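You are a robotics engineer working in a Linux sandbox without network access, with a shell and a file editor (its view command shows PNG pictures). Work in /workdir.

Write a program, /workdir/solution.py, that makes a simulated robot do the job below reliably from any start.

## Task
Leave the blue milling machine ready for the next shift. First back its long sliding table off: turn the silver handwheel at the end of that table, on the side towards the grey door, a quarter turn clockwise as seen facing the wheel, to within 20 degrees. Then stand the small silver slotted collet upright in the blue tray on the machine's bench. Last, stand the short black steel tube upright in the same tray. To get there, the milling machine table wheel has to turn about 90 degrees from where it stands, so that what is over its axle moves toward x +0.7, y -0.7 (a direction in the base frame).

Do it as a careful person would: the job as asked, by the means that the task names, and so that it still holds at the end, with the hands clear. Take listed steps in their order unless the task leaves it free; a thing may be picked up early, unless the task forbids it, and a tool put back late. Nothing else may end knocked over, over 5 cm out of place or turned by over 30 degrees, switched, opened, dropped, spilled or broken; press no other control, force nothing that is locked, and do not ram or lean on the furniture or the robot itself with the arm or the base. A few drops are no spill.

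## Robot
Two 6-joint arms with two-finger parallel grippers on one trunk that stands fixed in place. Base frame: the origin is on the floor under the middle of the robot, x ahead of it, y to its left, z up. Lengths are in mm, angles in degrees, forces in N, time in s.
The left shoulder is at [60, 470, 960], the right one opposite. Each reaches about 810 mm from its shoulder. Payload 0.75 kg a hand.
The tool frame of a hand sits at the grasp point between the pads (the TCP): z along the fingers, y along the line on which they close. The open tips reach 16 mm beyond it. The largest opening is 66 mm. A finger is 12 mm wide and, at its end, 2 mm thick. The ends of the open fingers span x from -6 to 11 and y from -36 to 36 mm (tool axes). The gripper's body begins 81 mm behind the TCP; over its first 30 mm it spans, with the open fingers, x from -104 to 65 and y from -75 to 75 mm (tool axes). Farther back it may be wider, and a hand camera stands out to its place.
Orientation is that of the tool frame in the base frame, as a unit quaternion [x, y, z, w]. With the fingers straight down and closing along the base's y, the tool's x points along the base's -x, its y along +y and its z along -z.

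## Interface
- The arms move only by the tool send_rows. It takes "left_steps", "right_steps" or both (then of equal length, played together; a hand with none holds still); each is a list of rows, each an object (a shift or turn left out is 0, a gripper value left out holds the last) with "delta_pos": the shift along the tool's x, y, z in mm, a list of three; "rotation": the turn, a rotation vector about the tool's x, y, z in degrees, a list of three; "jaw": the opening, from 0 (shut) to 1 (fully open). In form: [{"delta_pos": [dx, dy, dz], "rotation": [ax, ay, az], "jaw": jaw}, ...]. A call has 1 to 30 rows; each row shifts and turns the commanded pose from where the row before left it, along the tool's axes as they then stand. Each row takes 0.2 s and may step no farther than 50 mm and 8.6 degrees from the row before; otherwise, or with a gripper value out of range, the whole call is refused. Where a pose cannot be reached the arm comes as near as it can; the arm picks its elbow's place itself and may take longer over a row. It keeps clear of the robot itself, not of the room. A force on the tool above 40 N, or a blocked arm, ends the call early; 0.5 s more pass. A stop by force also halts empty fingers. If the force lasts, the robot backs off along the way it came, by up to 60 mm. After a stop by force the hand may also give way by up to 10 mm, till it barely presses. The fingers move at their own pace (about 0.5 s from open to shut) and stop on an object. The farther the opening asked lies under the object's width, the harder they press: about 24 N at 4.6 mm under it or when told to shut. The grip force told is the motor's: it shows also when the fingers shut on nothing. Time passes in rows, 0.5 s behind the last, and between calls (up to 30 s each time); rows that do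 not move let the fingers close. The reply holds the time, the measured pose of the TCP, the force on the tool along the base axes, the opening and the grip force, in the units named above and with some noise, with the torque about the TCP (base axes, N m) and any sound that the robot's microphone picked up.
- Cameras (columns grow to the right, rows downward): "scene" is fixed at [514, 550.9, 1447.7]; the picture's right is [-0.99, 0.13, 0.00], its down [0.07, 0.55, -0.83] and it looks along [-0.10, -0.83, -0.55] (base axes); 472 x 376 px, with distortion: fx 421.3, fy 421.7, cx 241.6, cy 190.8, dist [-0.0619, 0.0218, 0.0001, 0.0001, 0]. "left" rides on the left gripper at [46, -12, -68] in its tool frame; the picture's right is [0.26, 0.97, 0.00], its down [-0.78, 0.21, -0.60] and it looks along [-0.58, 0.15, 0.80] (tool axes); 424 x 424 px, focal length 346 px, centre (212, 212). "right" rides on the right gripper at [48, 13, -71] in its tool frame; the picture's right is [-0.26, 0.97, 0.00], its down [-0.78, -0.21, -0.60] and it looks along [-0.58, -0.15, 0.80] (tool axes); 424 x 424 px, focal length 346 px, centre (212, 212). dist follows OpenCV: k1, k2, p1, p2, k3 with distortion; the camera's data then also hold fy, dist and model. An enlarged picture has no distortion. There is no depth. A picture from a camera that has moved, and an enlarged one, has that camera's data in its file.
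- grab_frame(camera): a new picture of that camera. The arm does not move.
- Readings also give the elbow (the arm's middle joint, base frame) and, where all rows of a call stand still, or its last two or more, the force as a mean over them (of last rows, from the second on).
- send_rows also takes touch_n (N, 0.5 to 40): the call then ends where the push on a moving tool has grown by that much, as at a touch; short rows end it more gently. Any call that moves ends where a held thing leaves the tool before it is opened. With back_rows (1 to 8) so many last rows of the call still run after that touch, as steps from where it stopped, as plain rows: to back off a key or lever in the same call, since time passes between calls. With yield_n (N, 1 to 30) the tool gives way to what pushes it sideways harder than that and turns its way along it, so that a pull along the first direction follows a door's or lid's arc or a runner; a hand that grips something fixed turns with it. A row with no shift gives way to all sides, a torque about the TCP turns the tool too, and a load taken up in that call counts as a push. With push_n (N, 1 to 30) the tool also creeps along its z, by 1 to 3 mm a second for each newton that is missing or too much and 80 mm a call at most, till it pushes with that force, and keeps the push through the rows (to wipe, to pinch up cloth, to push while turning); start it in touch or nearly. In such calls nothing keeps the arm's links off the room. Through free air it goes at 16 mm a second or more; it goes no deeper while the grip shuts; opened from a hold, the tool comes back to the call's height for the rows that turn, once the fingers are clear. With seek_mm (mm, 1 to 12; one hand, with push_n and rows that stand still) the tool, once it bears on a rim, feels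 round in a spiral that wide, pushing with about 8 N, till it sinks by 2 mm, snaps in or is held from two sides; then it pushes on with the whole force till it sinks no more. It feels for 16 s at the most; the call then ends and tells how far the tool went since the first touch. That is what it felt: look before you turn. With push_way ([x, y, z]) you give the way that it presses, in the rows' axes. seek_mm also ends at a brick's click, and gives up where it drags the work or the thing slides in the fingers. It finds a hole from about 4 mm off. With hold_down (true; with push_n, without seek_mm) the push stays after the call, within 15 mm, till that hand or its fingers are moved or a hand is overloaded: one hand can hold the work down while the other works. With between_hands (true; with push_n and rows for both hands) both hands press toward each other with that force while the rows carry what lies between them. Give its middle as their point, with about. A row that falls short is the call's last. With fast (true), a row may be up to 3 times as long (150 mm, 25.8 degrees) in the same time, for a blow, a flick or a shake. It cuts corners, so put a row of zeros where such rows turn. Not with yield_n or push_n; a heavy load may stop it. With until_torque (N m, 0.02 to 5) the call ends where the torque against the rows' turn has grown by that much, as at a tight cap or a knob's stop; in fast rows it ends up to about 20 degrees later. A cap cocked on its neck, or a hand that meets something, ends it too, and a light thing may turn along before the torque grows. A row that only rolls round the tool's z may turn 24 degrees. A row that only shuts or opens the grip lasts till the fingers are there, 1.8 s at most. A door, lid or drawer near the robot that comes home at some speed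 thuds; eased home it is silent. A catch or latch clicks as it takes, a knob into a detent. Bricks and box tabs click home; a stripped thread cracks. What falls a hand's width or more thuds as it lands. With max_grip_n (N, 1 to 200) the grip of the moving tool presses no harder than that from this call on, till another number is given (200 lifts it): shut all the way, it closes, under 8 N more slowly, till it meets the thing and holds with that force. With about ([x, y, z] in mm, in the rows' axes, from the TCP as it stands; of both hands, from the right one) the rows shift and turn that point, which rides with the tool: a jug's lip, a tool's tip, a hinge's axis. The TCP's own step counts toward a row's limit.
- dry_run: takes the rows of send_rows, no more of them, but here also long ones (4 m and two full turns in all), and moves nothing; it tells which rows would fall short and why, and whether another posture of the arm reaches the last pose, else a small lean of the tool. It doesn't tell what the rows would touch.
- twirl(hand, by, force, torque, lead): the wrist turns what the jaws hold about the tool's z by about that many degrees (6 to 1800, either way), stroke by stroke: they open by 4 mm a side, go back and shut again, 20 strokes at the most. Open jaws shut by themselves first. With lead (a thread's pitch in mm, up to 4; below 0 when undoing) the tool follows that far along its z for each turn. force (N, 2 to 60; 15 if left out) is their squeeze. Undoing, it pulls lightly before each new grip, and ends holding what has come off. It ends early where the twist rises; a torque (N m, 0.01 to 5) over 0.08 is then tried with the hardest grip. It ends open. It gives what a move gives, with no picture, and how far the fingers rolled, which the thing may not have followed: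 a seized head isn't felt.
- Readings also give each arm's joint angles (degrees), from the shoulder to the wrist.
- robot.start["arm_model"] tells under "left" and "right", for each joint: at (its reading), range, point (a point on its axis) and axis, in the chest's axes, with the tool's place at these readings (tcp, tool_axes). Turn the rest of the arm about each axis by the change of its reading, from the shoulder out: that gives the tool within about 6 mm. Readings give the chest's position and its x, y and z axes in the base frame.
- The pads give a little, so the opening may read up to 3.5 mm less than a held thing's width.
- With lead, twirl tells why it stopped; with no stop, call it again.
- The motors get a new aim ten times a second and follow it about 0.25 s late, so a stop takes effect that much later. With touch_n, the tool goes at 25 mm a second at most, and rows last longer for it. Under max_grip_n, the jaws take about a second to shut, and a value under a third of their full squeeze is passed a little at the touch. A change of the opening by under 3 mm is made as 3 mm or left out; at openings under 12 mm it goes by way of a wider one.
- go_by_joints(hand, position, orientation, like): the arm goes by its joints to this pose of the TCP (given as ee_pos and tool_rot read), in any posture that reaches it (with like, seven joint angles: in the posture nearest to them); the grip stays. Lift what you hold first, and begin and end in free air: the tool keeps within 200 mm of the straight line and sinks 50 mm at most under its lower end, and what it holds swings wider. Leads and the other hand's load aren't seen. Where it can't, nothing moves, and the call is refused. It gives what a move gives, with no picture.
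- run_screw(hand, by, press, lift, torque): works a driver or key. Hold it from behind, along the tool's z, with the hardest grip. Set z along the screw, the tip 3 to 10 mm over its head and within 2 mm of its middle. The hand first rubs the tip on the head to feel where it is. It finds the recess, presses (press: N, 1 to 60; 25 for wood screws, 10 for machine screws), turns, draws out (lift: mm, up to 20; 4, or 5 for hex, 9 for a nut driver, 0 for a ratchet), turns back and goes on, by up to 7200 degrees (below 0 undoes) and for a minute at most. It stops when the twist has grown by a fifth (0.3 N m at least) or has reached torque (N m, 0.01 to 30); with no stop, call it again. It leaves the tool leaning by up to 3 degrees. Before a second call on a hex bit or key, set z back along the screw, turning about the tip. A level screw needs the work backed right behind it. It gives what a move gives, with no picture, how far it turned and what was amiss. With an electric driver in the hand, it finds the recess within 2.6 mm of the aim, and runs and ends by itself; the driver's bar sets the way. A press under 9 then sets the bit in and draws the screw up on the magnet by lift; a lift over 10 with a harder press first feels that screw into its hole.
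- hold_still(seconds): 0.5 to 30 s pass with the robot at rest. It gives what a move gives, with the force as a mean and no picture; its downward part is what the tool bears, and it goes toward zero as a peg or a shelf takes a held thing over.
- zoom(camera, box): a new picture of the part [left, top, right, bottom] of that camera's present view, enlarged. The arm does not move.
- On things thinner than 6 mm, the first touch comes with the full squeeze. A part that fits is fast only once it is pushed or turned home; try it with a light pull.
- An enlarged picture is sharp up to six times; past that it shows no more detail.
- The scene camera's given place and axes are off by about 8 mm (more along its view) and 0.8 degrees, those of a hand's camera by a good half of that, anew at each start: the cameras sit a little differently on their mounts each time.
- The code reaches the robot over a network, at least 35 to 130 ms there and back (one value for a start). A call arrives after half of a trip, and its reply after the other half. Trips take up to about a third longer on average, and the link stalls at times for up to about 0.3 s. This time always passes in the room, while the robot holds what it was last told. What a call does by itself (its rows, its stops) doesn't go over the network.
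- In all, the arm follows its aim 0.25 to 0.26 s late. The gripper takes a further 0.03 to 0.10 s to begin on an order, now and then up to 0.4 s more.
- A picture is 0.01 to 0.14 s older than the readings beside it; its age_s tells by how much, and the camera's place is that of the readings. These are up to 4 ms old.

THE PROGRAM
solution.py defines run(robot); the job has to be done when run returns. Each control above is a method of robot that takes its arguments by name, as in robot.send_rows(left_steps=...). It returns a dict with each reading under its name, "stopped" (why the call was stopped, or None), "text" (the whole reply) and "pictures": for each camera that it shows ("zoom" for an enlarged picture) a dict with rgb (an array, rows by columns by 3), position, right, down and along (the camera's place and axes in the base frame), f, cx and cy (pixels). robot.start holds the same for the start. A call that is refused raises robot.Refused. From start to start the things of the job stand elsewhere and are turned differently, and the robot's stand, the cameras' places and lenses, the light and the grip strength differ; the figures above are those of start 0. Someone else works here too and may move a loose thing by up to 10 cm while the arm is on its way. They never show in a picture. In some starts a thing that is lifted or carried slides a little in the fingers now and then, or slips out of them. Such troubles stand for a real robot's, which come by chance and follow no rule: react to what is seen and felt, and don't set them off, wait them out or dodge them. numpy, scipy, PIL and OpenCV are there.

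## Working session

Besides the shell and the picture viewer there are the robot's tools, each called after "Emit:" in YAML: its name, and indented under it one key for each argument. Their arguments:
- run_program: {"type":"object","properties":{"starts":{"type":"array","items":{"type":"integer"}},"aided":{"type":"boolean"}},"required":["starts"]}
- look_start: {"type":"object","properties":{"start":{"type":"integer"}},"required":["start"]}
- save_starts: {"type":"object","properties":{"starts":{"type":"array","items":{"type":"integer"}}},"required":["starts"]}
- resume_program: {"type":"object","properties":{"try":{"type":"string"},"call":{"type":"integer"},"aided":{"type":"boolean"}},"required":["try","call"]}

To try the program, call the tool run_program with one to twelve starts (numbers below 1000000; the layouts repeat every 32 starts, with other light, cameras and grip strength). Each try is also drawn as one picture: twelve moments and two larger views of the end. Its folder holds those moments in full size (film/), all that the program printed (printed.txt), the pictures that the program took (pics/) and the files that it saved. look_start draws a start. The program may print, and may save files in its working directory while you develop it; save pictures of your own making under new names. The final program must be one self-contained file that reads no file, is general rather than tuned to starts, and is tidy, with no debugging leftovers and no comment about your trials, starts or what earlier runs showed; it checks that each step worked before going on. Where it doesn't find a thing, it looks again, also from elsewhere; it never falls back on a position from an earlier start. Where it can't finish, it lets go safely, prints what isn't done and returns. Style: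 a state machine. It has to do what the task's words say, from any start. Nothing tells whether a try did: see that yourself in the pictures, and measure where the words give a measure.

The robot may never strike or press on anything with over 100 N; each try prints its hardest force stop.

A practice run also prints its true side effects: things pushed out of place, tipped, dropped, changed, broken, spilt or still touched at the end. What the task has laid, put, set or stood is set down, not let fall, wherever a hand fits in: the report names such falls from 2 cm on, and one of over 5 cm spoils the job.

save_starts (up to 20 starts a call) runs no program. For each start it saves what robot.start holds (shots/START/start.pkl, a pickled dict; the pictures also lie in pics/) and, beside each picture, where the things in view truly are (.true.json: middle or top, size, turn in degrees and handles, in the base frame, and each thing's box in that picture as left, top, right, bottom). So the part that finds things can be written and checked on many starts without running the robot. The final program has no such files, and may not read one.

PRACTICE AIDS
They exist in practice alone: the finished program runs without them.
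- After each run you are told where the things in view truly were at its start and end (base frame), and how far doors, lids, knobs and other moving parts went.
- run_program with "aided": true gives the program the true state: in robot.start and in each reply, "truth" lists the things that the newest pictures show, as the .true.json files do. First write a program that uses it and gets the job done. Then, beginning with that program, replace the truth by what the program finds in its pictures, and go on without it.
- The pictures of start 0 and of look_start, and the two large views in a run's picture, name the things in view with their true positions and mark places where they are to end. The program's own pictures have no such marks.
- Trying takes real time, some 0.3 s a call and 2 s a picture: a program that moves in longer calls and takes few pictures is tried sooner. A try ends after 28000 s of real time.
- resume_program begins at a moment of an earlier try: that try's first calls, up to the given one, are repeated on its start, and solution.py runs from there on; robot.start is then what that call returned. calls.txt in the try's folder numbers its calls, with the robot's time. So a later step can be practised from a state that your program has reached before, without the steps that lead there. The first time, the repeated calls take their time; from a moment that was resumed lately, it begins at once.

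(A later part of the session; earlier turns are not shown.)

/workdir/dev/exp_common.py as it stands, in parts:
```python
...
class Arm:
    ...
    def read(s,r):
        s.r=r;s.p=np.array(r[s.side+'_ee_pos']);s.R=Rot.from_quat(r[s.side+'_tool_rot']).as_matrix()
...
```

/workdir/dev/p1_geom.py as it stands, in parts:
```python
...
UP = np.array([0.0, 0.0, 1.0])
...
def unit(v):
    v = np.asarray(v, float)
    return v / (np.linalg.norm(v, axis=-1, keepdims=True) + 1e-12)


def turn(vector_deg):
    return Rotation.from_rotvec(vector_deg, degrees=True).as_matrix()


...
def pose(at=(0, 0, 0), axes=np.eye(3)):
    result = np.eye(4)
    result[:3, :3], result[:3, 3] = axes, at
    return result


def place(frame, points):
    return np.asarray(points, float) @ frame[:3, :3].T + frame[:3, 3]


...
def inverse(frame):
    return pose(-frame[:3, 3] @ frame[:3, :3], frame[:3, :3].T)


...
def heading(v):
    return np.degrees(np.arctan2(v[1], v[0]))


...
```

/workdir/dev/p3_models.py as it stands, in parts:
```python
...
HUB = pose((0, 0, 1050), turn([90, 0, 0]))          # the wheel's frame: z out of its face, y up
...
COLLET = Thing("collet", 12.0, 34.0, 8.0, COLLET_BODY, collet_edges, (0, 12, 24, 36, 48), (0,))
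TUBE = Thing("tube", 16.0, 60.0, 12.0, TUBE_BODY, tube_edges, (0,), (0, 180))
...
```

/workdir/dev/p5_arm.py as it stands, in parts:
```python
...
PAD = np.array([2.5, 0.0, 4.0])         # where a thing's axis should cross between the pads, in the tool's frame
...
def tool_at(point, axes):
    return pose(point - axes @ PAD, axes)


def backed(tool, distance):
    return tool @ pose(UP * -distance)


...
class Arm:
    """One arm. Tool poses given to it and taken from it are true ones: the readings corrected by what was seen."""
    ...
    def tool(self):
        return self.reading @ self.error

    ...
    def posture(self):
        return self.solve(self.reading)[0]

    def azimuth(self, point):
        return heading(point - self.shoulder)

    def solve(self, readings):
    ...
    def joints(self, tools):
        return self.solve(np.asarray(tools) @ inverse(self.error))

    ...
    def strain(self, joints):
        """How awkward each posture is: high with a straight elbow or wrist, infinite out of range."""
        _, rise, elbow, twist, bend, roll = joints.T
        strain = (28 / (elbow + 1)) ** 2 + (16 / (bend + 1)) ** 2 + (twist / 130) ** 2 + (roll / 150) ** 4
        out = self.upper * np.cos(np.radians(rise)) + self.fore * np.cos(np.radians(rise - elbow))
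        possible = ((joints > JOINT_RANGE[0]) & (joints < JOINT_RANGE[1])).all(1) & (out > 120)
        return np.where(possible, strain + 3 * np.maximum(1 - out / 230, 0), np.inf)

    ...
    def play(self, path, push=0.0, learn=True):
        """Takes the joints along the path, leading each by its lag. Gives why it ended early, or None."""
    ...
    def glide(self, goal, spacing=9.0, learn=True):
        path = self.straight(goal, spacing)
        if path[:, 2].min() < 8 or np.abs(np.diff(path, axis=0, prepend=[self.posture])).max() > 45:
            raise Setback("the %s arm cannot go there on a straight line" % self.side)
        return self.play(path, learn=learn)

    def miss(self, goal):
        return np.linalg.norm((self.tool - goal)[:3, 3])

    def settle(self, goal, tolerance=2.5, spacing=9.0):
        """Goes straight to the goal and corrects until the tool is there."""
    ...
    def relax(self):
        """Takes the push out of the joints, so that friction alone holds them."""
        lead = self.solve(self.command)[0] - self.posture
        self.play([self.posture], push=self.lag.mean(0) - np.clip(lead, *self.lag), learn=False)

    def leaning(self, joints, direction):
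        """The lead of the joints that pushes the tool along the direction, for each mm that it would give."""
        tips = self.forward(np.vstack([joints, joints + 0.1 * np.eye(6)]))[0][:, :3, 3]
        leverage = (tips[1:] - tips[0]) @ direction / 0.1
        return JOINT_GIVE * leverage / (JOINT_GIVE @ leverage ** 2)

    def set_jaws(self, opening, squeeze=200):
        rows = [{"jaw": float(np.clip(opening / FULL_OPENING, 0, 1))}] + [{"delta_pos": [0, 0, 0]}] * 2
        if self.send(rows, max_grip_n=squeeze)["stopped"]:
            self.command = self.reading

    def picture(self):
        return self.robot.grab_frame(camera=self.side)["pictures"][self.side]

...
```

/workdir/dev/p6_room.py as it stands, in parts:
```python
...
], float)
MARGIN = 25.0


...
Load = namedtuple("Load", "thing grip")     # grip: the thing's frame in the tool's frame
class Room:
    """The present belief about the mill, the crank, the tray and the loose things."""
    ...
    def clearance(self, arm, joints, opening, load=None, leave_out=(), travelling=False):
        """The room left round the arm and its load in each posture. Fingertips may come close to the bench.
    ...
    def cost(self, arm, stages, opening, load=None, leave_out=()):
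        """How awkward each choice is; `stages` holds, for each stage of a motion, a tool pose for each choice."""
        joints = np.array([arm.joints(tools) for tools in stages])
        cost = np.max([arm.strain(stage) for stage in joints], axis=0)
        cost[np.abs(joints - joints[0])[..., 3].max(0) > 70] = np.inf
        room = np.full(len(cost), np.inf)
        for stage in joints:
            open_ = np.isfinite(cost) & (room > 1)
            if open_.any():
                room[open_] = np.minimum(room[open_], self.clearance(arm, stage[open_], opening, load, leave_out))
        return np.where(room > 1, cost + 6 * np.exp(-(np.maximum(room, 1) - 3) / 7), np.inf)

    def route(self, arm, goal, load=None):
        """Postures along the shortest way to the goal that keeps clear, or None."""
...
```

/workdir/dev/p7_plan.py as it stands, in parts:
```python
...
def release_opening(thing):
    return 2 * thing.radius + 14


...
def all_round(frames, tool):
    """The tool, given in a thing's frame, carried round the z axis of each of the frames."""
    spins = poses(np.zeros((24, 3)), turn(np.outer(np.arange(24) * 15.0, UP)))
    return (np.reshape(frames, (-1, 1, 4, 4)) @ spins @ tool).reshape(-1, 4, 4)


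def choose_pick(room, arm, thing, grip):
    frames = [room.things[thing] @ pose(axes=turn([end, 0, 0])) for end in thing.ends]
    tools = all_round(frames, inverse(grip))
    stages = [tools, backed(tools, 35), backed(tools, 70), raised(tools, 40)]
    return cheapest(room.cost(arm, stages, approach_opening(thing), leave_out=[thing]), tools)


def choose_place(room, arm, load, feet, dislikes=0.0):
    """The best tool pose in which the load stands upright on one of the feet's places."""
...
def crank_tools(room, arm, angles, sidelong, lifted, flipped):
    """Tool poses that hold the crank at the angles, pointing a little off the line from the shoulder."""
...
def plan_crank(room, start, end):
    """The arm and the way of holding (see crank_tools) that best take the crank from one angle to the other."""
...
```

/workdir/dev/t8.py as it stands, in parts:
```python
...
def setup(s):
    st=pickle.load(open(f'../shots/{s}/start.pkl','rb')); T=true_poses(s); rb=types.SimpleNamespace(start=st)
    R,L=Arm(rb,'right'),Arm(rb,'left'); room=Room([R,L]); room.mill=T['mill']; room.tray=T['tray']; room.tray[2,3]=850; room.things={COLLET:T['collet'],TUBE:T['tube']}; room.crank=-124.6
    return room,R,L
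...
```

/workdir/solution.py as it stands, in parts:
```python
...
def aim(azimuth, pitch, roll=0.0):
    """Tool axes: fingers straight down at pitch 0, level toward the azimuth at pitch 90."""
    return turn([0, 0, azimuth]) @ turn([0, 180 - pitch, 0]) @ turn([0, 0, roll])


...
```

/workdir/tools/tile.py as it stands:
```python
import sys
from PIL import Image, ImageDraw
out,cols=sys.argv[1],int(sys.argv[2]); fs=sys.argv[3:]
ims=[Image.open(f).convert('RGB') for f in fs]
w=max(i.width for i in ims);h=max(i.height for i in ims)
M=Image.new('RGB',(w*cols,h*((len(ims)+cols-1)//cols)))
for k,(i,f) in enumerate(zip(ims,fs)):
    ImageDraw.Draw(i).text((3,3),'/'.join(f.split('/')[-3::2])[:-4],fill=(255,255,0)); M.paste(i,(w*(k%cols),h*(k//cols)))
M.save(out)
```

```bash
cd /workdir/dev; cat > t9.py <<'E'
from t8 import *
np.set_printoptions(precision=0,linewidth=250)
for s in (2,22,30,11,23,17):
    room,R,L=setup(s); room.crank-=90
    print(s,'tray',place(inverse(room.mill),room.tray[:3,3]),heading((inverse(room.mill)@room.tray)[:,0]),'dist',np.linalg.norm((room.tray[:3,3]-R.shoulder)[:2]),'shoulder in tray',place(inverse(room.tray),R.shoulder))
    xs=np.arange(-56,57,8.); ys=np.arange(-27,28,9.)
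    for th in (COLLET,TUBE):
        picks={}
        for lean in range(10,61,5):
            grip=inverse(tool_at(UP*th.hold,aim(0,lean))); picks[lean]=choose_pick(room,R,th,grip).cost
        print(' ',th.name,'pick cost',' '.join('%d:%.1f'%kv for kv in picks.items()))
        for y in ys[::-1]:
            row=''
            for x in xs:
                best=(-99,0)
                for lean in range(15,56,5):
                    grip=inverse(tool_at(UP*th.hold,aim(0,lean))); ld=Load(th,grip)
                    c=choose_place(room,R,ld,place(room.tray,[[x,y,4.5]]))
                    if np.isfinite(c.cost): best=max(best,(room.clearance(R,R.joints(c.tool),release_opening(th),ld)[0],lean))
                row+='%3.0f/%2d'%best if best[1] else '     .'
            print('   ',row)
E
time python3 t9.py
```

```text
2 tray [-136.   74.  850.] 31.999999999999993 dist 729.4581619256858 shoulder in tray [-729.   -9.  110.]
  collet pick cost 10:0.7 15:0.7 20:0.7 25:0.8 30:0.9 35:0.9 40:1.0 45:1.1 50:1.2 55:1.4 60:1.7
         .     .     .     .     .     .     .     .     .     .     .     .     .     .     .
         .     .  2/35     .  4/45  2/50  4/50     .     .     .     .     .     .     .     .
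      1/30  1/35  3/35  7/40  9/40  8/45  7/50  4/55     .     .     .     .     .     .     .
      1/30  1/35  6/35  6/40  6/40  5/45  5/45     .     .     .     .     .     .     .     .
      1/30  1/35  5/35  3/40  3/40  2/45  1/50     .     .     .     .     .     .     .     .
         .     .  2/35     .     .     .     .     .     .     .     .     .     .     .     .
         .     .     .     .     .     .     .     .     .     .     .     .     .     .     .
  tube pick cost 10:0.3 15:0.3 20:0.3 25:0.3 30:0.4 35:0.5 40:0.6 45:0.8 50:1.0 55:1.0 60:1.1
         .     .     .     .     .     .     .     .     .     .     .     .     .     .     .
      2/55  4/50  4/55  4/55  3/55  3/55  3/55  3/55     .     .     .     .     .     .     .
      5/45 10/35 10/50 10/50 11/55 11/55 10/50  8/55  2/55     .     .     .     .     .     .
      5/40 13/35 16/40 14/50 13/45 13/45 12/50 12/50  2/55     .     .     .     .     .     .
      5/45  9/35  9/35  9/40  9/40  8/50  6/50  6/50  2/55     .     .     .     .     .     .
      2/30  4/50  4/55  2/50  2/40  1/50  1/45     .     .     .     .     .     .     .     .
         .     .     .     .     .     .     .     .     .     .     .     .     .     .     .
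22 tray [-137.   52.  850.] -28.0 dist 689.0654685877097 shoulder in tray [  82. -684.  110.]
  collet pick cost 10:inf 15:inf 20:inf 25:inf 30:inf 35:inf 40:inf 45:1.4 50:1.2 55:1.5 60:1.5
         .     .  4/45  7/45  7/45  7/45  7/45  7/45  7/45  7/45  6/45  5/50  1/45     .     .
         .  4/50  9/45 14/40 14/40 17/40 17/40 17/40 16/40 15/45 13/45  8/45  8/45  2/45     .
         .  4/45  8/40 10/40 14/40 14/40 14/40 14/40 14/40 14/40 10/40  9/45  5/45  4/45     .
         .  4/40  8/35 11/35 13/35 13/35 13/35 13/35 13/35 13/35  9/40  9/40  7/40  3/40     .
         .  2/35  3/35  7/35  7/35  7/35  7/35  7/35  7/35  7/35  7/35  7/35  4/35  2/35     .
         .     .  3/30  4/30  4/30  4/30  4/30  4/30  4/30  4/30  4/30  4/30  2/30  1/30     .
         .     .     .     .     .     .     .     .     .     .     .     .     .     .     .
  tube pick cost 10:inf 15:inf 20:inf 25:inf 30:inf 35:inf 40:inf 45:inf 50:inf 55:inf 60:inf
         .  2/45  4/45  4/55  4/45  4/55  4/55  4/55  4/50  4/45  4/50  4/50  3/55  2/50     .
         .  3/55  9/50 13/45 13/55 13/55 13/50 13/55 13/55 13/50 13/50 13/50  9/55  2/50     .
         .  4/55 10/55 17/45 22/40 22/40 22/45 22/45 22/45 22/45 20/45 17/50  9/55  3/55     .
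         .  4/55  9/50 17/40 21/40 23/40 23/40 24/35 23/40 22/40 20/45 16/40  9/55  3/55     .
         .  4/55  9/45 17/35 20/35 20/35 20/35 20/35 20/35 18/35 18/40 15/40  9/50  5/55     .
      1/55  4/50  9/40 13/35 13/35 13/35 13/35 13/35 13/35 13/35 13/35 13/35  9/40  3/55     .
         .  2/30  4/50  4/50  4/35  4/40  4/30  4/50  4/50  4/50  4/40  4/50  4/50  2/30     .
30 tray [-151.   92.  850.] -13.999999999999998 dist 726.8152791459464 shoulder in tray [-481. -544.  110.]
  collet pick cost 10:0.7 15:0.7 20:0.7 25:0.8 30:0.9 35:1.0 40:1.1 45:1.2 50:1.2 55:1.3 60:1.5
         .     .     .     .     .     .     .     .     .     .     .     .     .     .     .
         .     .     .     .     .     .     .     .     .     .     .     .     .     .     .
         .     .     .     .     .     .     .     .     .     .     .     .     .     .     .
         .     .     .     .     .     .     .     .     .     .     .     .     .     .     .
         .     .     .     .     .     .     .     .     .     .     .     .     .     .     .
         .     .     .     .     .     .     .     .     .     .     .     .     .     .     .
         .     .     .     .     .     .     .     .     .     .     .     .     .     .     .
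  tube pick cost 10:1.2 15:1.1 20:1.0 25:1.1 30:1.1 35:1.3 40:1.5 45:1.8 50:1.7 55:1.7 60:1.7
         .     .     .     .     .     .     .     .     .     .     .     .     .     .     .
         .     .  3/50     .     .     .     .     .     .     .     .     .     .     .     .
         .     .  6/50     .     .     .  5/55 11/55     .     .     .     .     .     .     .
         .     .  7/50     .     .  7/55 11/55 11/55 11/55  2/55  5/55  8/55     .     .     .
         .     .     . 10/55 10/55 11/50 11/50  8/50  8/50  8/50  7/55  7/55  7/55  5/55     .
         .  1/45  7/50 11/50  8/55  8/55  6/50  6/50  6/45  5/55  5/50  4/55  4/55  4/55     .
         .  2/35  4/50  4/50  4/40  4/45  4/45  4/50  4/50  4/55  4/55     .     .     .     .
11 tray [-195.   48.  850.] -46.99999999999999 dist 624.8811246949294 shoulder in tray [ -75. -620.  110.]
  collet pick cost 10:0.7 15:0.7 20:0.7 25:0.8 30:0.9 35:1.0 40:1.1 45:1.2 50:1.2 55:1.3 60:1.5
         .     .     .  3/50  3/40  6/45  8/40  8/40  8/35  8/35  8/35  8/40  6/25  2/35     .
         .     .  6/35  9/40 11/45 13/35 16/45 17/40 17/35 17/30 17/30 15/30  9/35  4/40     .
         .  7/35 12/35 12/35 15/30 15/30 17/30 21/30 24/25 25/25 19/20 16/30 11/35  6/35  1/30
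         .  6/30  8/30  9/35 12/30 14/25 17/25 20/25 23/20 23/20 19/20 15/25  9/25  6/30  1/30
      2/30  5/20  7/25  8/25 11/25 12/25 15/20 18/15 18/15 18/15 18/15 14/15  8/20  5/25  1/30
         .  3/30  6/25  9/20  9/20  9/20 11/15 11/15 11/15 11/15 11/15 11/15  7/15  2/15     .
         .     .  2/15  3/15  3/15  3/15  3/15  3/15  3/15  3/15  3/15  3/15  3/15     .     .
  tube pick cost 10:0.2 15:0.3 20:0.3 25:0.3 30:0.4 35:0.5 40:0.6 45:0.7 50:0.8 55:0.9 60:1.1
         .     .     .     .  4/55  4/55  4/40  4/30  4/30  4/50  4/30  4/45  4/50  2/30     .
         .     .  4/50  7/55  9/45 12/35 13/45 13/45 13/35 13/45 13/25 13/30  9/25  4/55     .
         .     . 11/50 12/35 16/35 20/45 21/30 22/40 22/35 22/40 22/35 17/25 10/55  4/50     .
         .  5/25 12/30 16/35 20/30 21/35 24/30 25/25 28/25 30/20 25/25 17/20 10/25  7/30  1/50
      2/55  8/35 12/30 15/25 17/25 20/35 22/30 22/25 22/25 22/25 22/30 17/20 12/25  8/25  4/40
      1/50  5/20  9/20 13/30 13/35 13/35 13/35 13/15 13/25 13/20 13/35 13/15 10/15  4/20  2/30
         .  3/15  4/35  4/45  4/20  4/45  4/35  4/50  4/15  4/25  4/25  4/20  4/15  3/20     .
23 tray [-209.   46.  850.] 116.00000000000001 dist 653.2305948131946 shoulder in tray [-92. 647. 110.]
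  collet pick cost 10:0.7 15:0.7 20:0.7 25:0.8 30:0.9 35:1.0 40:1.1 45:1.2 50:1.2 55:1.3 60:1.5
         .     .  2/15  2/15  2/15     .     .     .     .     .     .     .     .     .     .
         .  2/20  7/20  8/20  8/20  8/20  8/20  8/20  8/20  8/20  6/25  4/20  1/30     .     .
         .  3/30  8/25 12/20 14/20 12/25 12/25 12/25 12/25  9/30  7/25  5/25  3/30     .     .
         .  4/40  9/30 15/25 18/25 19/25 19/25 17/25 14/25 11/30  8/30  5/35  4/35     .     .
         .  6/40 10/35 15/30 18/25 24/25 21/30 17/30 16/30 15/30 10/35  8/40     .     .     .
         .  4/40  8/30 15/35 17/30 17/35 17/35 16/40 13/30 10/45  9/35  6/40     .     .     .
         .  1/35  6/35  8/35  8/30  8/35  8/35  8/35  7/45  3/35  2/50     .     .     .     .
  tube pick cost 10:0.3 15:0.3 20:0.3 25:0.3 30:0.4 35:0.5 40:0.6 45:0.8 50:1.1 55:1.3 60:1.6
         .  3/20  4/35  4/25  4/25  4/45  4/30  4/50  4/20  4/45  4/45  4/20  4/30  2/25     .
      2/30  4/30  9/25 13/30 13/30 13/30 13/30 13/20 13/25 13/25 12/25  8/40  5/30  2/30     .
      3/55  5/30  9/45 17/25 22/25 22/25 22/25 22/25 18/35 15/30 13/30 10/35  7/35     .     .
      3/55  5/35  9/50 17/30 25/30 29/25 26/30 24/25 21/35 18/35 14/40 11/45  7/50     .     .
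         .  5/45 10/55 17/30 22/40 22/35 22/45 21/45 19/45 15/35 13/55 10/50     .     .     .
         .  4/50  9/45 13/55 13/35 13/55 13/35 13/50 11/35 11/50  6/55  4/50     .     .     .
         .  2/45  4/35  4/50  4/50  4/35  4/55  4/55  4/45  3/55  2/50     .     .     .     .
17 tray [-229.   70.  850.] 24.0 dist 621.95871245606 shoulder in tray [-614.  -99.  110.]
  collet pick cost 10:0.7 15:0.7 20:0.8 25:0.8 30:0.9 35:1.0 40:1.1 45:1.2 50:1.3 55:1.4 60:1.5
         .     .  4/25  6/35  3/25     .     .     .     .     .     .     .     .     .     .
         .  2/25  5/15 10/20 12/25 13/45 10/35  9/40     .     .     .     .     .     .     .
      2/15  8/15  9/20 12/15 14/20 14/25 16/30 15/30 12/35  9/40  5/45     .  4/40     .     .
      2/15 10/15 15/15 13/20 11/20 12/25 10/30 10/30  7/35  7/30  7/30  5/35  2/40  2/40     .
      2/15  8/15  9/25 11/15 10/35  8/30  7/20  5/25  4/25  4/25  3/30  3/30  3/30     .     .
         .  2/20  5/25  7/20  5/40  4/25  4/40  3/40     .     .     .     .     .     .     .
         .     .  3/15     .     .     .     .     .     .     .     .     .     .     .     .
  tube pick cost 10:0.9 15:0.6 20:0.6 25:0.6 30:0.7 35:0.8 40:1.0 45:1.3 50:1.5 55:1.7 60:1.9
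         .  2/25  4/45  2/45     .     .     .     .     .     .     .     .     .     .     .
      4/15  5/15  9/15 11/15  7/25  3/20     .     .     .     .     .     .     .     .     .
      5/40 11/15 13/15 16/15 15/15 12/45  9/45  8/55  9/45 10/55  9/55 11/55     .  5/55     .
      5/45 13/20 18/15 19/15 19/25 20/20 18/30 15/40 17/40 17/40 12/50 12/50 10/50  4/55     .
      5/40 11/15 13/15 15/15 15/30 15/30 14/35 14/25 11/45 11/45 10/50  9/35  9/40  6/50  3/55
      3/20  5/15  9/15 11/15 11/20 11/25 11/30 11/30  8/40  6/30  6/45  6/45  6/45  4/55  2/35
         .  4/15  4/50  4/40  4/45  3/25  3/30  3/35  3/55  3/55  3/55  3/55     .     .     .
real	0m33.027s
user	0m31.879s
sys	0m0.104s
```

```bash
cd /workdir/dev; python3 - <<'E'
s=open('p4_find.py').read()
open('p4_find.py','w').write(s)
E
cat > log.py <<'E'


import pickle
np.set_printoptions(suppress=True,precision=1,linewidth=200)
_send=Arm.send
def _s2(self,rows,**k):
    r=_send(self,rows,**k); now=[t.get('now') for t in r.get('truth',[]) if 'table wheel' in t['name']]
    notes=[l for l in r['text'].split('\n') if not l.startswith(('time','left_','right_','chest','right joints','left joints','stops so far'))]
    print('    t',r['time'],self.side[0],len(rows),'q',self.posture.round(),'lead',self.solve(self.command)[0]-self.posture,'F',np.round(r[self.side+'_ft_force']),self.opening,r[self.side+'_grasp_force'],now or '',notes or ''); return r
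Arm.send=_s2
E
cat > e5.py <<'E'
def run(robot):
    T={t['name']:t for t in robot.start['truth']}
    w=T['milling machine table wheel']
    R,L=Arm(robot,'right'),Arm(robot,'left'); room=Room([R,L])
    room.mill=pose((*w['pivot'][:2],0),turn([0,0,heading(w['axis'])-90])); M=room.mill
    tr=T['out tray']; room.tray=pose((*tr['top'][:2],850),turn([0,0,tr['yaw']]))
    room.things={COLLET:pose(T['collet']['centre']),TUBE:pose(T['steel spacer']['centre'])}
    def go(a,g):
        a.play(room.route(a,g)); print('go miss',(a.tool-g)[:3,3])
    go(L,pose((200,330,1100),aim(-45,0)))
    room.crank=-124.6
    arm,way=plan_crank(room,-124.6,-214.6); print(way)
    g=crank_tools(room,R,[-124.6],*way)[0]
    go(R,backed(g,70)); R.settle(backed(g,35)); print('miss',R.miss(backed(g,35)));  R.settle(g); print('miss',R.miss(g)); R.picture()
    R.set_jaws(0,20); angle=-124.6; push=0; hub=M@HUB; off=place(inverse(hub),place(R.tool,PAD))-place(inverse(hub),place(g,PAD))
    for k in range(14):
        step=max(-214.6-angle,-12); angs=np.linspace(angle,angle+step,3); tl=crank_tools(room,R,angs,*way); tl[:,:3,3]+=R.tool[:3,3]-tl[0,:3,3]
        path=R.joints(tl[1:]); d=unit((tl[-1]-tl[0])[:3,3]); st=R.play(path,push*R.leaning(path[-1],d),learn=False)
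        p=place(inverse(hub),place(R.tool,PAD))-off; new=angle+(heading(p)-angle+180)%360-180
        short=np.radians(new-angle-step)*46; push=np.clip(push+.8*short,0,60) if not st else push*.5; angle=new; print('turned %.1f'%(-124.6-angle),'radius %.1f z %.1f push %.1f'%(np.hypot(*p[:2]),p[2],push))
        if angle<-211: break
    R.relax(); R.picture(); R.set_jaws(66); R.glide(backed(R.tool,70)); room.crank=angle; R.picture()
    c=place(M,(-214,115,961)); axes=aim(R.azimuth(c),40); a=tool_at(c-axes[:,1]*-35,axes); R.set_jaws(0)
    a=tool_at(c-axes[:,1]*28+axes[:,2]*15,axes); go(R,backed(a,70)); R.settle(a); R.picture()
    for k in range(1,9):
        b=a@pose((0,5*k,0)); R.glide(b,3,learn=False); print('across',5*k,place(inverse(b),R.tool[:3,3]))
        if k%2==0: R.picture()
        if R.miss(b)>9: break
    R.glide(backed(R.tool,70))
E
cat p1_geom.py p2_vision.py p3_models.py p4_find.py p5_arm.py p6_room.py p7_plan.py log.py e5.py > ../solution.py
```

```text
(no output)
```

Emit:
run_program:
  starts: [9]
  aided: true

```text
start 9: the program ran to its end; ended at 58 s after 37 calls; force stops 9, the hardest at 40 N; side effects: none; picture: runs/011_start9/film.png
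truly, at the start (base frame, mm): milling machine table wheel middle [807.0, -152.0, 1046.0], turned to -0.0 degrees (shut -7200.0, open 7200.0); collet middle [379.0, -128.0, 867.0], turned 77.0 degrees; out tray top [611.0, -129.0, 855.0], turned 18.0 degrees; steel spacer middle [373.0, -17.0, 880.0], turned 88.0 degrees; dispatch tray middle [611.0, -129.0, 871.0], turned 18.0 degrees
truly, at the end (base frame, mm): milling machine table wheel middle [806.0, -152.0, 1049.0], turned to 36.9 degrees (shut -7200.0, open 7200.0); collet middle [379.0, -128.0, 867.0], turned 77.0 degrees; out tray top [611.0, -129.0, 855.0], turned 18.0 degrees; steel spacer middle [373.0, -17.0, 880.0], turned 88.0 degrees; dispatch tray middle [611.0, -129.0, 871.0], turned 18.0 degrees; milling machine table middle [817.0, 234.0, 1056.0], slid to 0.3 (shut -60.0, open 60.0); mill drawer unit chucks drawer middle [417.0, 90.0, 641.0], slid to 0.0 (shut 0.0, open 257.0); aluminium block middle [470.0, 580.0, 870.0], turned -80.0 degrees; milling machine vice jaw middle [876.0, 220.0, 1148.0], slid to -0.0 (shut -1.0, open 46.0)
truly, parts that move: milling machine table wheel turns from -7200 (shut) to 7200 (open) degrees: -0 at the start, -0 to 36.9 on the way, 36.9 at the end; milling machine table slides from -60 (shut) to 60 (open) mm: -0 at the start, -0 to 0.3 on the way, 0.3 at the end; milling machine saddle slides from -20 (shut) to 40 (open) mm: -0 at the start, -0 to -0 on the way, -0 at the end; mill drawer unit chucks drawer slides from 0 (shut) to 257 (open) mm: 0 at the start, 0 to 0 on the way, 0 at the end; milling machine vice jaw slides from -1 (shut) to 46 (open) mm: -0 at the start, -0 to -0 on the way, -0 at the end
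61.  15. -25.] lead [ 0.3  3.3  0.1  1.3 -0.   0.1] F [-3. -3.  1.] 16.9 19.3 [35.3] ['stopped in row 3 (right hand): the force on the tool passed its limit at 40 N (the readings are from after the stop); the commanded pose is now the measured one']
turned 37.1 radius 50.4 z 58.1 push 2.4
    t 33.5 r 3 q [ 24.  32.  39. -62.  15. -25.] lead [ 0.3  3.1  0.1  1.9  0.2 -0.5] F [ 33.  16. -14.] 16.9 19.8 [35.3] 
turned 37.6 radius 50.4 z 57.9 push 9.8
    t 34.7 r 3 q [ 24.  32.  39. -60.  15. -27.] lead [ 0.4  3.4  0.  -0.7 -0.   2. ] F [ 26.  12. -15.] 16.9 19.9 [36.4] 
turned 39.2 radius 50.4 z 58.1 push 16.5
    t 35.6 r 2 q [ 24.  32.  39. -61.  15. -26.] lead [ 0.1  1.  -0.2  0.7 -0.  -0.5] F [ 5.  4. -5.] 16.9 19.8 [36.9] 
    t 37.2 r 3 q [ 24.  32.  39. -60.  15. -27.] lead [ 0.1  1.  -0.1 -0.4 -0.   0.2] F [ 1. -0. -4.] 66.0 0.2 [36.9] 
    t 39.6 r 9 q [  26.   49.   65. -100.   14.   15.] lead [ 0.3  1.5  0.2  1.4  0.5 -1.3] F [20.  7. -6.] 66.0 0.2 [36.9] 
    t 41.2 r 3 q [ 26.  49.  65. -99.  14.  14.] lead [ 0.3  1.4  0.2  0.8  0.6 -1. ] F [15.  6. -6.] 0.0 23.0 [36.9] 
    t 45.6 r 19 q [36. 43. 44.  2. 49. -4.] lead [-0.1 -1.2 -0.9  0.7  0.4 -0.5] F [-22. -16.  -8.] 0.0 22.9 [36.9] 
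go miss [-2.8  0.5  5.1]
    t 48.1 r 10 q [36. 28. 27.  2. 50. -4.] lead [-0.2 -1.6 -1.8  0.4  1.2  0.2] F [-28. -22.  -5.] 0.0 23.4 [36.9] 
    t 49.3 r 3 q [37. 27. 25.  2. 52. -3.] lead [ 0.  -0.9 -0.2  0.4  0.   0.1] F [-28. -21.  -5.] 0.0 23.8 [36.9] 
across 5 [-0.9 -0.5 -0.2]
    t 50.7 r 3 q [37. 27. 26.  2. 51. -3.] lead [ 0.4  1.7 -0.1  0.1  0.3  0.3] F [-0. -1.  1.] 0.0 0.1 [36.9] ['stopped in row 3 (right hand): the force on the tool passed its limit at 40 N (the readings are from after the stop); the commanded pose is now the measured one']
across 10 [ 2.6 -3.7  4.1]
    t 52.5 r 5 q [38. 27. 26.  1. 51. -2.] lead [ 0.2  1.4 -0.3  0.5  0.3  0.1] F [-3. -2. -0.] 0.0 0.0 [36.9] ['stopped in row 5 (right hand): the force on the tool passed its limit at 40 N (the readings are from after the stop); the commanded pose is now the measured one']
across 15 [ 3.3 -3.   2.7]
    t 54.0 r 5 q [38. 27. 26.  0. 51. -1.] lead [ 0.6  1.3 -0.   0.5 -0.1 -0.2] F [16.  8.  0.] 0.0 0.1 [36.9] 
across 20 [ 0.3 -7.6  0.2]
    t 55.8 r 6 q [38. 27. 26.  0. 52. -0.] lead [ 1.   1.3  0.1  0.3 -0.4  0.1] F [24. 13.  2.] 0.0 0.0 [36.9] 
across 25 [  0.4 -11.7  -0.6]
    t 58.2 r 9 q [38. 42. 42.  0. 50. -0.] lead [-0.1  1.5  0.2  0.2  0.2 -0.2] F [24. 19.  3.] 0.0 0.2 [36.9]
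```

```bash
cd /workdir; cat runs/011_start9/printed.txt | cut -c1-260; python3 tools/tile.py view/t.png 4 $(ls runs/011_start9/pics/*right.png | tail -n +2)
```

```text
    t 4.6 l 20 q [-45. 111.  99.  -1.  99.   0.] lead [ 0.3 -0.  -0.4  0.1  0.5  0.2] F [ 5. -6.  1.] 66.0 0.1 [-0.0] 
go miss [-6.2  0.1  7.1]
(-10, -20, False)
    t 11.4 r 27 q [ 25.  43.  58. -87.  15.   3.] lead [-0.1 -0.2 -0.3  0.6 -0.3 -0.7] F [-11.  -4.   4.] 66.0 0.1 [-0.0] 
go miss [-0.1  3.6  6. ]
    t 13.2 r 6 q [ 24.  35.  45. -66.  15. -18.] lead [-0.2 -0.2 -0.2 -1.3 -0.2  0.9] F [-18. -10.   5.] 66.0 0.1 [-0.0] 
miss 1.0952693164443454
    t 14.7 r 5 q [ 24.  24.  27. -45.  19. -40.] lead [-0.2 -0.1 -0.3 -0.5 -0.3  0.3] F [-22. -14.   2.] 66.0 0.2 [-0.0] 
miss 0.7962731576673355
    t 17.5 r 3 q [ 23.  24.  26. -45.  19. -42.] lead [ 0.1  0.1  0.6 -0.9  0.   2.3] F [-4. -3.  2.] 16.5 19.3 [0.1] 
    t 18.7 r 3 q [ 23.  26.  30. -46.  17. -40.] lead [ 0.4  2.9  1.3 -1.8 -0.2  3.1] F [30. 16. -6.] 16.5 18.7 [6.5] 
turned 7.9 radius 45.9 z 58.1 push 2.7
    t 19.8 r 3 q [ 23.  27.  31. -49.  17. -37.] lead [ 0.4  3.4  1.5 -2.  -0.8  3.3] F [30. 15. -8.] 16.5 18.2 [11.1] 
turned 13.0 radius 46.8 z 58.2 push 7.0
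    t 21.0 r 3 q [ 24.  28.  34. -51.  16. -35.] lead [ 0.5  3.5  1.  -2.  -0.6  3.4] F [ 30.  16. -10.] 16.7 19.2 [15.5] 
turned 18.0 radius 47.7 z 58.1 push 11.5
    t 22.3 r 3 q [ 24.  29.  35. -53.  16. -34.] lead [ 0.6  4.   1.  -2.2 -0.6  3.8] F [-10.  -8.  -1.] 16.7 19.6 [18.6] ['stopped in row 3 (right hand): the force on the tool passed its limit at 40 N (the readings are from after the stop); the commanded pose
turned 20.9 radius 48.4 z 58.1 push 5.8
    t 23.5 r 3 q [ 24.  30.  36. -55.  16. -31.] lead [ 0.4  3.5  0.9 -1.3 -0.5  2.6] F [-4. -4.  0.] 17.2 20.0 [22.0] ['stopped in row 3 (right hand): the force on the tool passed its limit at 40 N (the readings are from after the stop); the commanded pose is
turned 24.6 radius 48.9 z 58.0 push 2.9
    t 24.8 r 3 q [ 24.  30.  37. -57.  15. -29.] lead [ 0.4  3.2  0.7 -0.3 -0.   2. ] F [-10.  -9.   1.] 16.9 20.2 [24.7] ['stopped in row 3 (right hand): the force on the tool passed its limit at 40 N (the readings are from after the stop); the commanded pose
turned 27.2 radius 49.5 z 57.6 push 1.4
    t 26.2 r 3 q [ 24.  31.  37. -57.  15. -29.] lead [ 0.4  3.2  0.9 -1.3 -0.2  2.9] F [-6. -4.  0.] 17.2 20.1 [26.7] ['stopped in row 3 (right hand): the force on the tool passed its limit at 40 N (the readings are from after the stop); the commanded pose is
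turned 29.5 radius 49.8 z 57.8 push 0.7
    t 27.4 r 3 q [ 24.  31.  38. -60.  15. -26.] lead [ 0.3  2.8  0.3  0.7 -0.   0.4] F [ 31.  15. -15.] 17.4 20.7 [31.1] 
turned 33.8 radius 50.1 z 57.6 push 5.7
    t 28.5 r 3 q [ 24.  32.  38. -61.  15. -26.] lead [ 0.4  3.3  0.2  1.  -0.2  0.5] F [-4. -2. -1.] 16.9 19.8 [33.0] ['stopped in row 3 (right hand): the force on the tool passed its limit at 40 N (the readings are from after the stop); the commanded pose is
turned 35.4 radius 50.3 z 58.0 push 2.8
    t 29.7 r 3 q [ 24.  32.  38. -59.  15. -28.] lead [ 0.4  3.1  0.5 -1.4 -0.2  2.6] F [ 18.   6. -14.] 17.2 20.6 [34.2] 
turned 36.9 radius 50.3 z 58.0 push 9.6
    t 31.1 r 3 q [ 24.  32.  39. -60.  15. -27.] lead [ 0.4  3.5  0.1 -0.2  0.   1.3] F [-6. -4.  1.] 17.2 20.2 [35.2] ['stopped in row 3 (right hand): the force on the tool passed its limit at 40 N (the readings are from after the stop); the commanded pose is
turned 37.1 radius 50.2 z 58.1 push 4.8
    t 32.4 r 3 q [ 24.  32.  39. -61.  15. -25.] lead [ 0.3  3.3  0.1  1.3 -0.   0.1] F [-3. -3.  1.] 16.9 19.3 [35.3] ['stopped in row 3 (right hand): the force on the tool passed its limit at 40 N (the readings are from after the stop); the commanded pose is
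turned 37.1 radius 50.4 z 58.1 push 2.4
    t 33.5 r 3 q [ 24.  32.  39. -62.  15. -25.] lead [ 0.3  3.1  0.1  1.9  0.2 -0.5] F [ 33.  16. -14.] 16.9 19.8 [35.3] 
turned 37.6 radius 50.4 z 57.9 push 9.8
    t 34.7 r 3 q [ 24.  32.  39. -60.  15. -27.] lead [ 0.4  3.4  0.  -0.7 -0.   2. ] F [ 26.  12. -15.] 16.9 19.9 [36.4] 
turned 39.2 radius 50.4 z 58.1 push 16.5
    t 35.6 r 2 q [ 24.  32.  39. -61.  15. -26.] lead [ 0.1  1.  -0.2  0.7 -0.  -0.5] F [ 5.  4. -5.] 16.9 19.8 [36.9] 
    t 37.2 r 3 q [ 24.  32.  39. -60.  15. -27.] lead [ 0.1  1.  -0.1 -0.4 -0.   0.2] F [ 1. -0. -4.] 66.0 0.2 [36.9] 
    t 39.6 r 9 q [  26.   49.   65. -100.   14.   15.] lead [ 0.3  1.5  0.2  1.4  0.5 -1.3] F [20.  7. -6.] 66.0 0.2 [36.9] 
    t 41.2 r 3 q [ 26.  49.  65. -99.  14.  14.] lead [ 0.3  1.4  0.2  0.8  0.6 -1. ] F [15.  6. -6.] 0.0 23.0 [36.9] 
    t 45.6 r 19 q [36. 43. 44.  2. 49. -4.] lead [-0.1 -1.2 -0.9  0.7  0.4 -0.5] F [-22. -16.  -8.] 0.0 22.9 [36.9] 
go miss [-2.8  0.5  5.1]
    t 48.1 r 10 q [36. 28. 27.  2. 50. -4.] lead [-0.2 -1.6 -1.8  0.4  1.2  0.2] F [-28. -22.  -5.] 0.0 23.4 [36.9] 
    t 49.3 r 3 q [37. 27. 25.  2. 52. -3.] lead [ 0.  -0.9 -0.2  0.4  0.   0.1] F [-28. -21.  -5.] 0.0 23.8 [36.9] 
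across 5 [-0.9 -0.5 -0.2]
    t 50.7 r 3 q [37. 27. 26.  2. 51. -3.] lead [ 0.4  1.7 -0.1  0.1  0.3  0.3] F [-0. -1.  1.] 0.0 0.1 [36.9] ['stopped in row 3 (right hand): the force on the tool passed its limit at 40 N (the readings are from after the stop); the commanded pose is now the
across 10 [ 2.6 -3.7  4.1]
    t 52.5 r 5 q [38. 27. 26.  1. 51. -2.] lead [ 0.2  1.4 -0.3  0.5  0.3  0.1] F [-3. -2. -0.] 0.0 0.0 [36.9] ['stopped in row 5 (right hand): the force on the tool passed its limit at 40 N (the readings are from after the stop); the commanded pose is now the
across 15 [ 3.3 -3.   2.7]
    t 54.0 r 5 q [38. 27. 26.  0. 51. -1.] lead [ 0.6  1.3 -0.   0.5 -0.1 -0.2] F [16.  8.  0.] 0.0 0.1 [36.9] 
across 20 [ 0.3 -7.6  0.2]
    t 55.8 r 6 q [38. 27. 26.  0. 52. -0.] lead [ 1.   1.3  0.1  0.3 -0.4  0.1] F [24. 13.  2.] 0.0 0.0 [36.9] 
across 25 [  0.4 -11.7  -0.6]
    t 58.2 r 9 q [38. 42. 42.  0. 50. -0.] lead [-0.1  1.5  0.2  0.2  0.2 -0.2] F [24. 19.  3.] 0.0 0.2 [36.9] 
```

```bash
cd /workdir/dev; python3 - <<'E'
s=open('p5_arm.py').read()
s=s.replace("strain = (28 / (elbow + 1)) ** 2 + (16 / (bend + 1)) ** 2","strain = (34 / (elbow + 1)) ** 3 + (18 / (bend + 1)) ** 3")
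open('p5_arm.py','w').write(s)
s=open('p6_room.py').read()
s=s.replace("(room > 1)","(room > -GRAZE)").replace("np.where(room > 1, cost + 6 * np.exp(-(np.maximum(room, 1) - 3) / 7), np.inf)","np.where(room > -GRAZE, cost + 9 * np.exp(-np.maximum(room, -GRAZE) / 7), np.inf)")
s=s.replace("MARGIN = 25.0\n","MARGIN = 25.0                           # room wanted on the way\nGRAZE = 3.0                             # by how much the balls may overstate the hand\n")
open('p6_room.py','w').write(s)
s=open('p7_plan.py').read()
s=s.replace("np.zeros((24, 3)), turn(np.outer(np.arange(24) * 15.0, UP))","np.zeros((48, 3)), turn(np.outer(np.arange(48) * 7.5, UP))")
open('p7_plan.py','w').write(s)
E
cat > t9.py <<'E'
from t8 import *
np.set_printoptions(precision=0,linewidth=250)
def G(th,lean,sh): return inverse(backed(tool_at(UP*(th.hold+3*sh),aim(0,lean)),4*sh))
for s,ths in ((30,[COLLET]),(2,[COLLET]),(22,[TUBE])):
    room,R,L=setup(s); room.crank-=90
    xs=np.arange(-56,57,8.); ys=np.arange(-27,28,9.)
    for th in ths:
      print(s,place(inverse(room.mill),room.things[th][:3,3]),[np.linalg.norm((room.things[th][:3,3]-a.shoulder)[:2]) for a in (R,L)])
      for sh in (0,1):
        for a in (R,L):
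            print(' ',th.name,sh,a.side,'pick cost',' '.join('%d:%.1f'%(lean,choose_pick(room,a,th,G(th,lean,sh)).cost) for lean in range(10,71,5)))
        if s==22: continue
        for y in ys[::-1]:
            row=''
            for x in xs:
                best=(99,0,0,0)
                for lean in range(20,61,4):
                    ld=Load(th,G(th,lean,sh))
                    c=choose_place(room,R,ld,place(room.tray,[[x,y,4.5]]))
                    if np.isfinite(c.cost): best=min(best,(c.cost,room.clearance(R,R.joints(c.tool),release_opening(th),ld)[0],lean,R.joints(c.tool)[0,2]))
                row+='%4.0f/%2d/%2.0f'%best[1:] if best[2] else '         .'
            print('   ',row)
E
time python3 t9.py
```

```text
30 [-467.   -3.  867.] [np.float64(424.72891354368613), np.float64(684.4053258121243)]
  collet 0 right pick cost 10:0.5 15:0.6 20:0.6 25:0.7 30:0.8 35:0.9 40:1.0 45:1.1 50:1.2 55:1.2 60:1.4 65:1.6 70:1.8
  collet 0 left pick cost 10:inf 15:inf 20:inf 25:inf 30:inf 35:1.6 40:1.1 45:1.0 50:1.0 55:1.1 60:1.3 65:1.6 70:1.8
      -3/48/42         .         .         .         .         .         .         .         .         .         .         .         .         .         .
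      -1/52/47  -2/48/34         .         .         .  -1/60/28   0/56/28  -2/60/29  -2/60/25  -2/60/28         .         .         .         .         .
      -1/48/46  -2/44/33         .   1/56/25  -1/56/32  -0/52/31  -0/52/27  -3/52/30         .         .         .         .         .         .         .
      -2/48/45  -2/48/37  -1/52/30   2/48/30   2/48/33   2/48/35   2/48/31   2/48/27  -1/52/30  -1/52/31  -2/56/33  -2/56/29  -2/56/28  -3/60/26         .
             .         .  -1/52/34  -1/48/34  -1/48/30  -2/52/31  -2/52/27         .         .         .         .         .         .         .         .
             .         .  -2/40/40  -0/40/37  -0/40/33  -1/44/36  -1/44/33  -1/52/41  -1/52/38  -1/52/34  -1/52/30  -1/52/25         .         .         .
      -3/44/56  -3/40/30  -2/40/47  -1/44/50  -1/44/47  -1/48/50  -1/48/47  -1/48/45  -1/48/42  -1/52/44  -1/52/41  -1/52/38  -1/52/34  -1/52/30  -2/52/27
  collet 1 right pick cost 10:0.3 15:0.3 20:0.3 25:0.4 30:0.5 35:0.6 40:0.7 45:0.8 50:0.9 55:1.0 60:1.1 65:1.2 70:1.4
  collet 1 left pick cost 10:inf 15:inf 20:inf 25:inf 30:inf 35:1.3 40:0.8 45:0.7 50:0.8 55:0.9 60:1.0 65:1.2 70:1.5
      -2/52/44         .  -3/52/43         .         .   5/60/25         .  -1/60/27         .         .         .         .         .         .         .
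       0/52/43  -3/48/28  -1/48/38   2/60/27         .   3/60/30   4/56/30   4/56/26   1/60/27  -0/60/31  -0/60/26         .         .         .         .
       0/52/47  -1/52/29   0/48/31  -0/60/31   1/56/34   4/52/33   4/52/29   1/56/37   1/56/33   1/56/29  -1/56/31   1/56/26  -3/60/28         .         .
       0/48/46  -1/52/35   1/52/31   4/52/36   4/52/33   4/48/31   3/48/33   3/48/29   0/52/32  -1/52/32  -1/52/28  -3/56/31  -3/56/26         .         .
             .  -2/52/38   3/44/33   2/44/36   2/44/37   2/44/37   2/44/34   2/44/30   0/48/34   0/48/30  -1/52/35  -1/52/32  -1/52/28  -3/56/30  -3/56/27
      -3/40/43  -2/36/37   2/44/37   2/44/33   1/48/35   1/48/31  -1/48/35  -2/52/37  -2/52/33  -2/56/34  -2/56/30  -2/60/30  -2/60/25         .         .
      -3/40/49  -1/32/33  -0/48/54  -0/48/52  -0/48/49  -0/48/46  -0/48/43  -0/48/40  -0/48/37  -0/48/33  -1/52/40  -1/52/37  -1/56/38  -1/56/35  -2/56/31
2 [-429.   24.  867.] [np.float64(470.4389545945361), np.float64(676.8994090705058)]
  collet 0 right pick cost 10:0.6 15:0.6 20:0.6 25:0.7 30:0.7 35:0.8 40:0.9 45:1.0 50:1.1 55:1.3 60:1.6 65:1.9 70:2.7
  collet 0 left pick cost 10:inf 15:inf 20:inf 25:inf 30:3.8 35:1.5 40:1.0 45:1.0 50:1.0 55:1.6 60:3.4 65:8.4 70:inf
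      -3/60/39         .         .         .         .         .         .         .         .         .         .         .         .         .         .
      -1/56/45   0/36/38   2/36/33   2/44/39   3/44/34   4/48/36   4/52/37   2/56/37         .         .         .         .         .         .         .
       1/32/36   1/36/39   5/36/34   7/40/35   6/44/38   7/48/39   7/48/34   4/52/36         .         .         .         .         .         .         .
       1/32/36   3/32/31   6/36/35   8/40/37   7/44/39   5/48/41   3/48/37   1/52/38         .         .         .         .         .         .         .
       1/32/37   3/32/31   3/40/42   3/40/37   3/44/40   2/48/41   1/48/37  -0/52/38         .         .         .         .         .         .         .
      -2/36/44   0/36/39   1/36/34  -0/40/36  -0/40/31  -2/44/34  -3/48/36  -3/48/30         .         .         .         .         .         .         .
      -2/60/43  -3/40/40  -3/40/35  -3/44/37  -3/48/38  -3/52/39  -3/52/34  -3/52/29         .         .         .         .         .         .         .
  collet 1 right pick cost 10:0.3 15:0.3 20:0.3 25:0.4 30:0.4 35:0.5 40:0.7 45:0.8 50:0.9 55:1.2 60:1.3 65:1.5 70:2.0
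  collet 1 left pick cost 10:inf 15:inf 20:inf 25:inf 30:3.4 35:1.3 40:0.8 45:0.7 50:0.8 55:1.1 60:2.0 65:4.2 70:9.7
      -2/44/43  -2/44/50  -1/52/35  -3/52/39  -3/56/39  -3/56/34  -3/60/33         .         .         .         .         .         .         .         .
       0/52/56   2/36/39   4/40/38   4/44/40   6/48/36   5/52/42   5/56/43   5/56/39  -1/60/43         .         .         .         .         .         .
       1/32/37   6/36/40   6/40/43   9/40/38  11/44/39  10/48/40  10/48/36   8/52/37   0/52/32         .         .         .         .         .         .
       1/32/37   6/36/40   9/36/36  10/44/45  10/44/40   9/48/42   6/52/44   4/52/37   0/52/35         .         .         .         .         .         .
       1/32/37   6/36/40   6/40/43   8/40/38   6/44/41   5/48/43   3/52/44   2/48/33   0/52/34         .         .         .         .         .         .
      -1/32/37   2/36/39   4/40/39   1/44/44   1/48/46   1/48/41   0/48/37  -1/52/38  -2/52/35         .         .         .         .         .         .
      -2/44/45  -2/40/41  -2/44/42  -2/48/44  -2/48/39  -2/52/40  -2/52/36  -2/56/36  -2/60/36         .         .         .         .         .         .
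22 [-298.  136.  880.] [np.float64(732.1917918141394), np.float64(755.071400597321)]
  tube 0 right pick cost 10:inf 15:inf 20:inf 25:inf 30:inf 35:inf 40:inf 45:inf 50:inf 55:inf 60:inf 65:inf 70:inf
  tube 0 left pick cost 10:inf 15:inf 20:inf 25:inf 30:inf 35:inf 40:inf 45:inf 50:inf 55:inf 60:inf 65:inf 70:inf
  tube 1 right pick cost 10:inf 15:inf 20:inf 25:inf 30:inf 35:inf 40:inf 45:inf 50:14.7 55:13.6 60:13.2 65:13.3 70:13.5
  tube 1 left pick cost 10:inf 15:inf 20:inf 25:inf 30:inf 35:inf 40:inf 45:inf 50:inf 55:inf 60:inf 65:inf 70:inf
real	0m13.504s
user	0m12.642s
sys	0m0.242s
```

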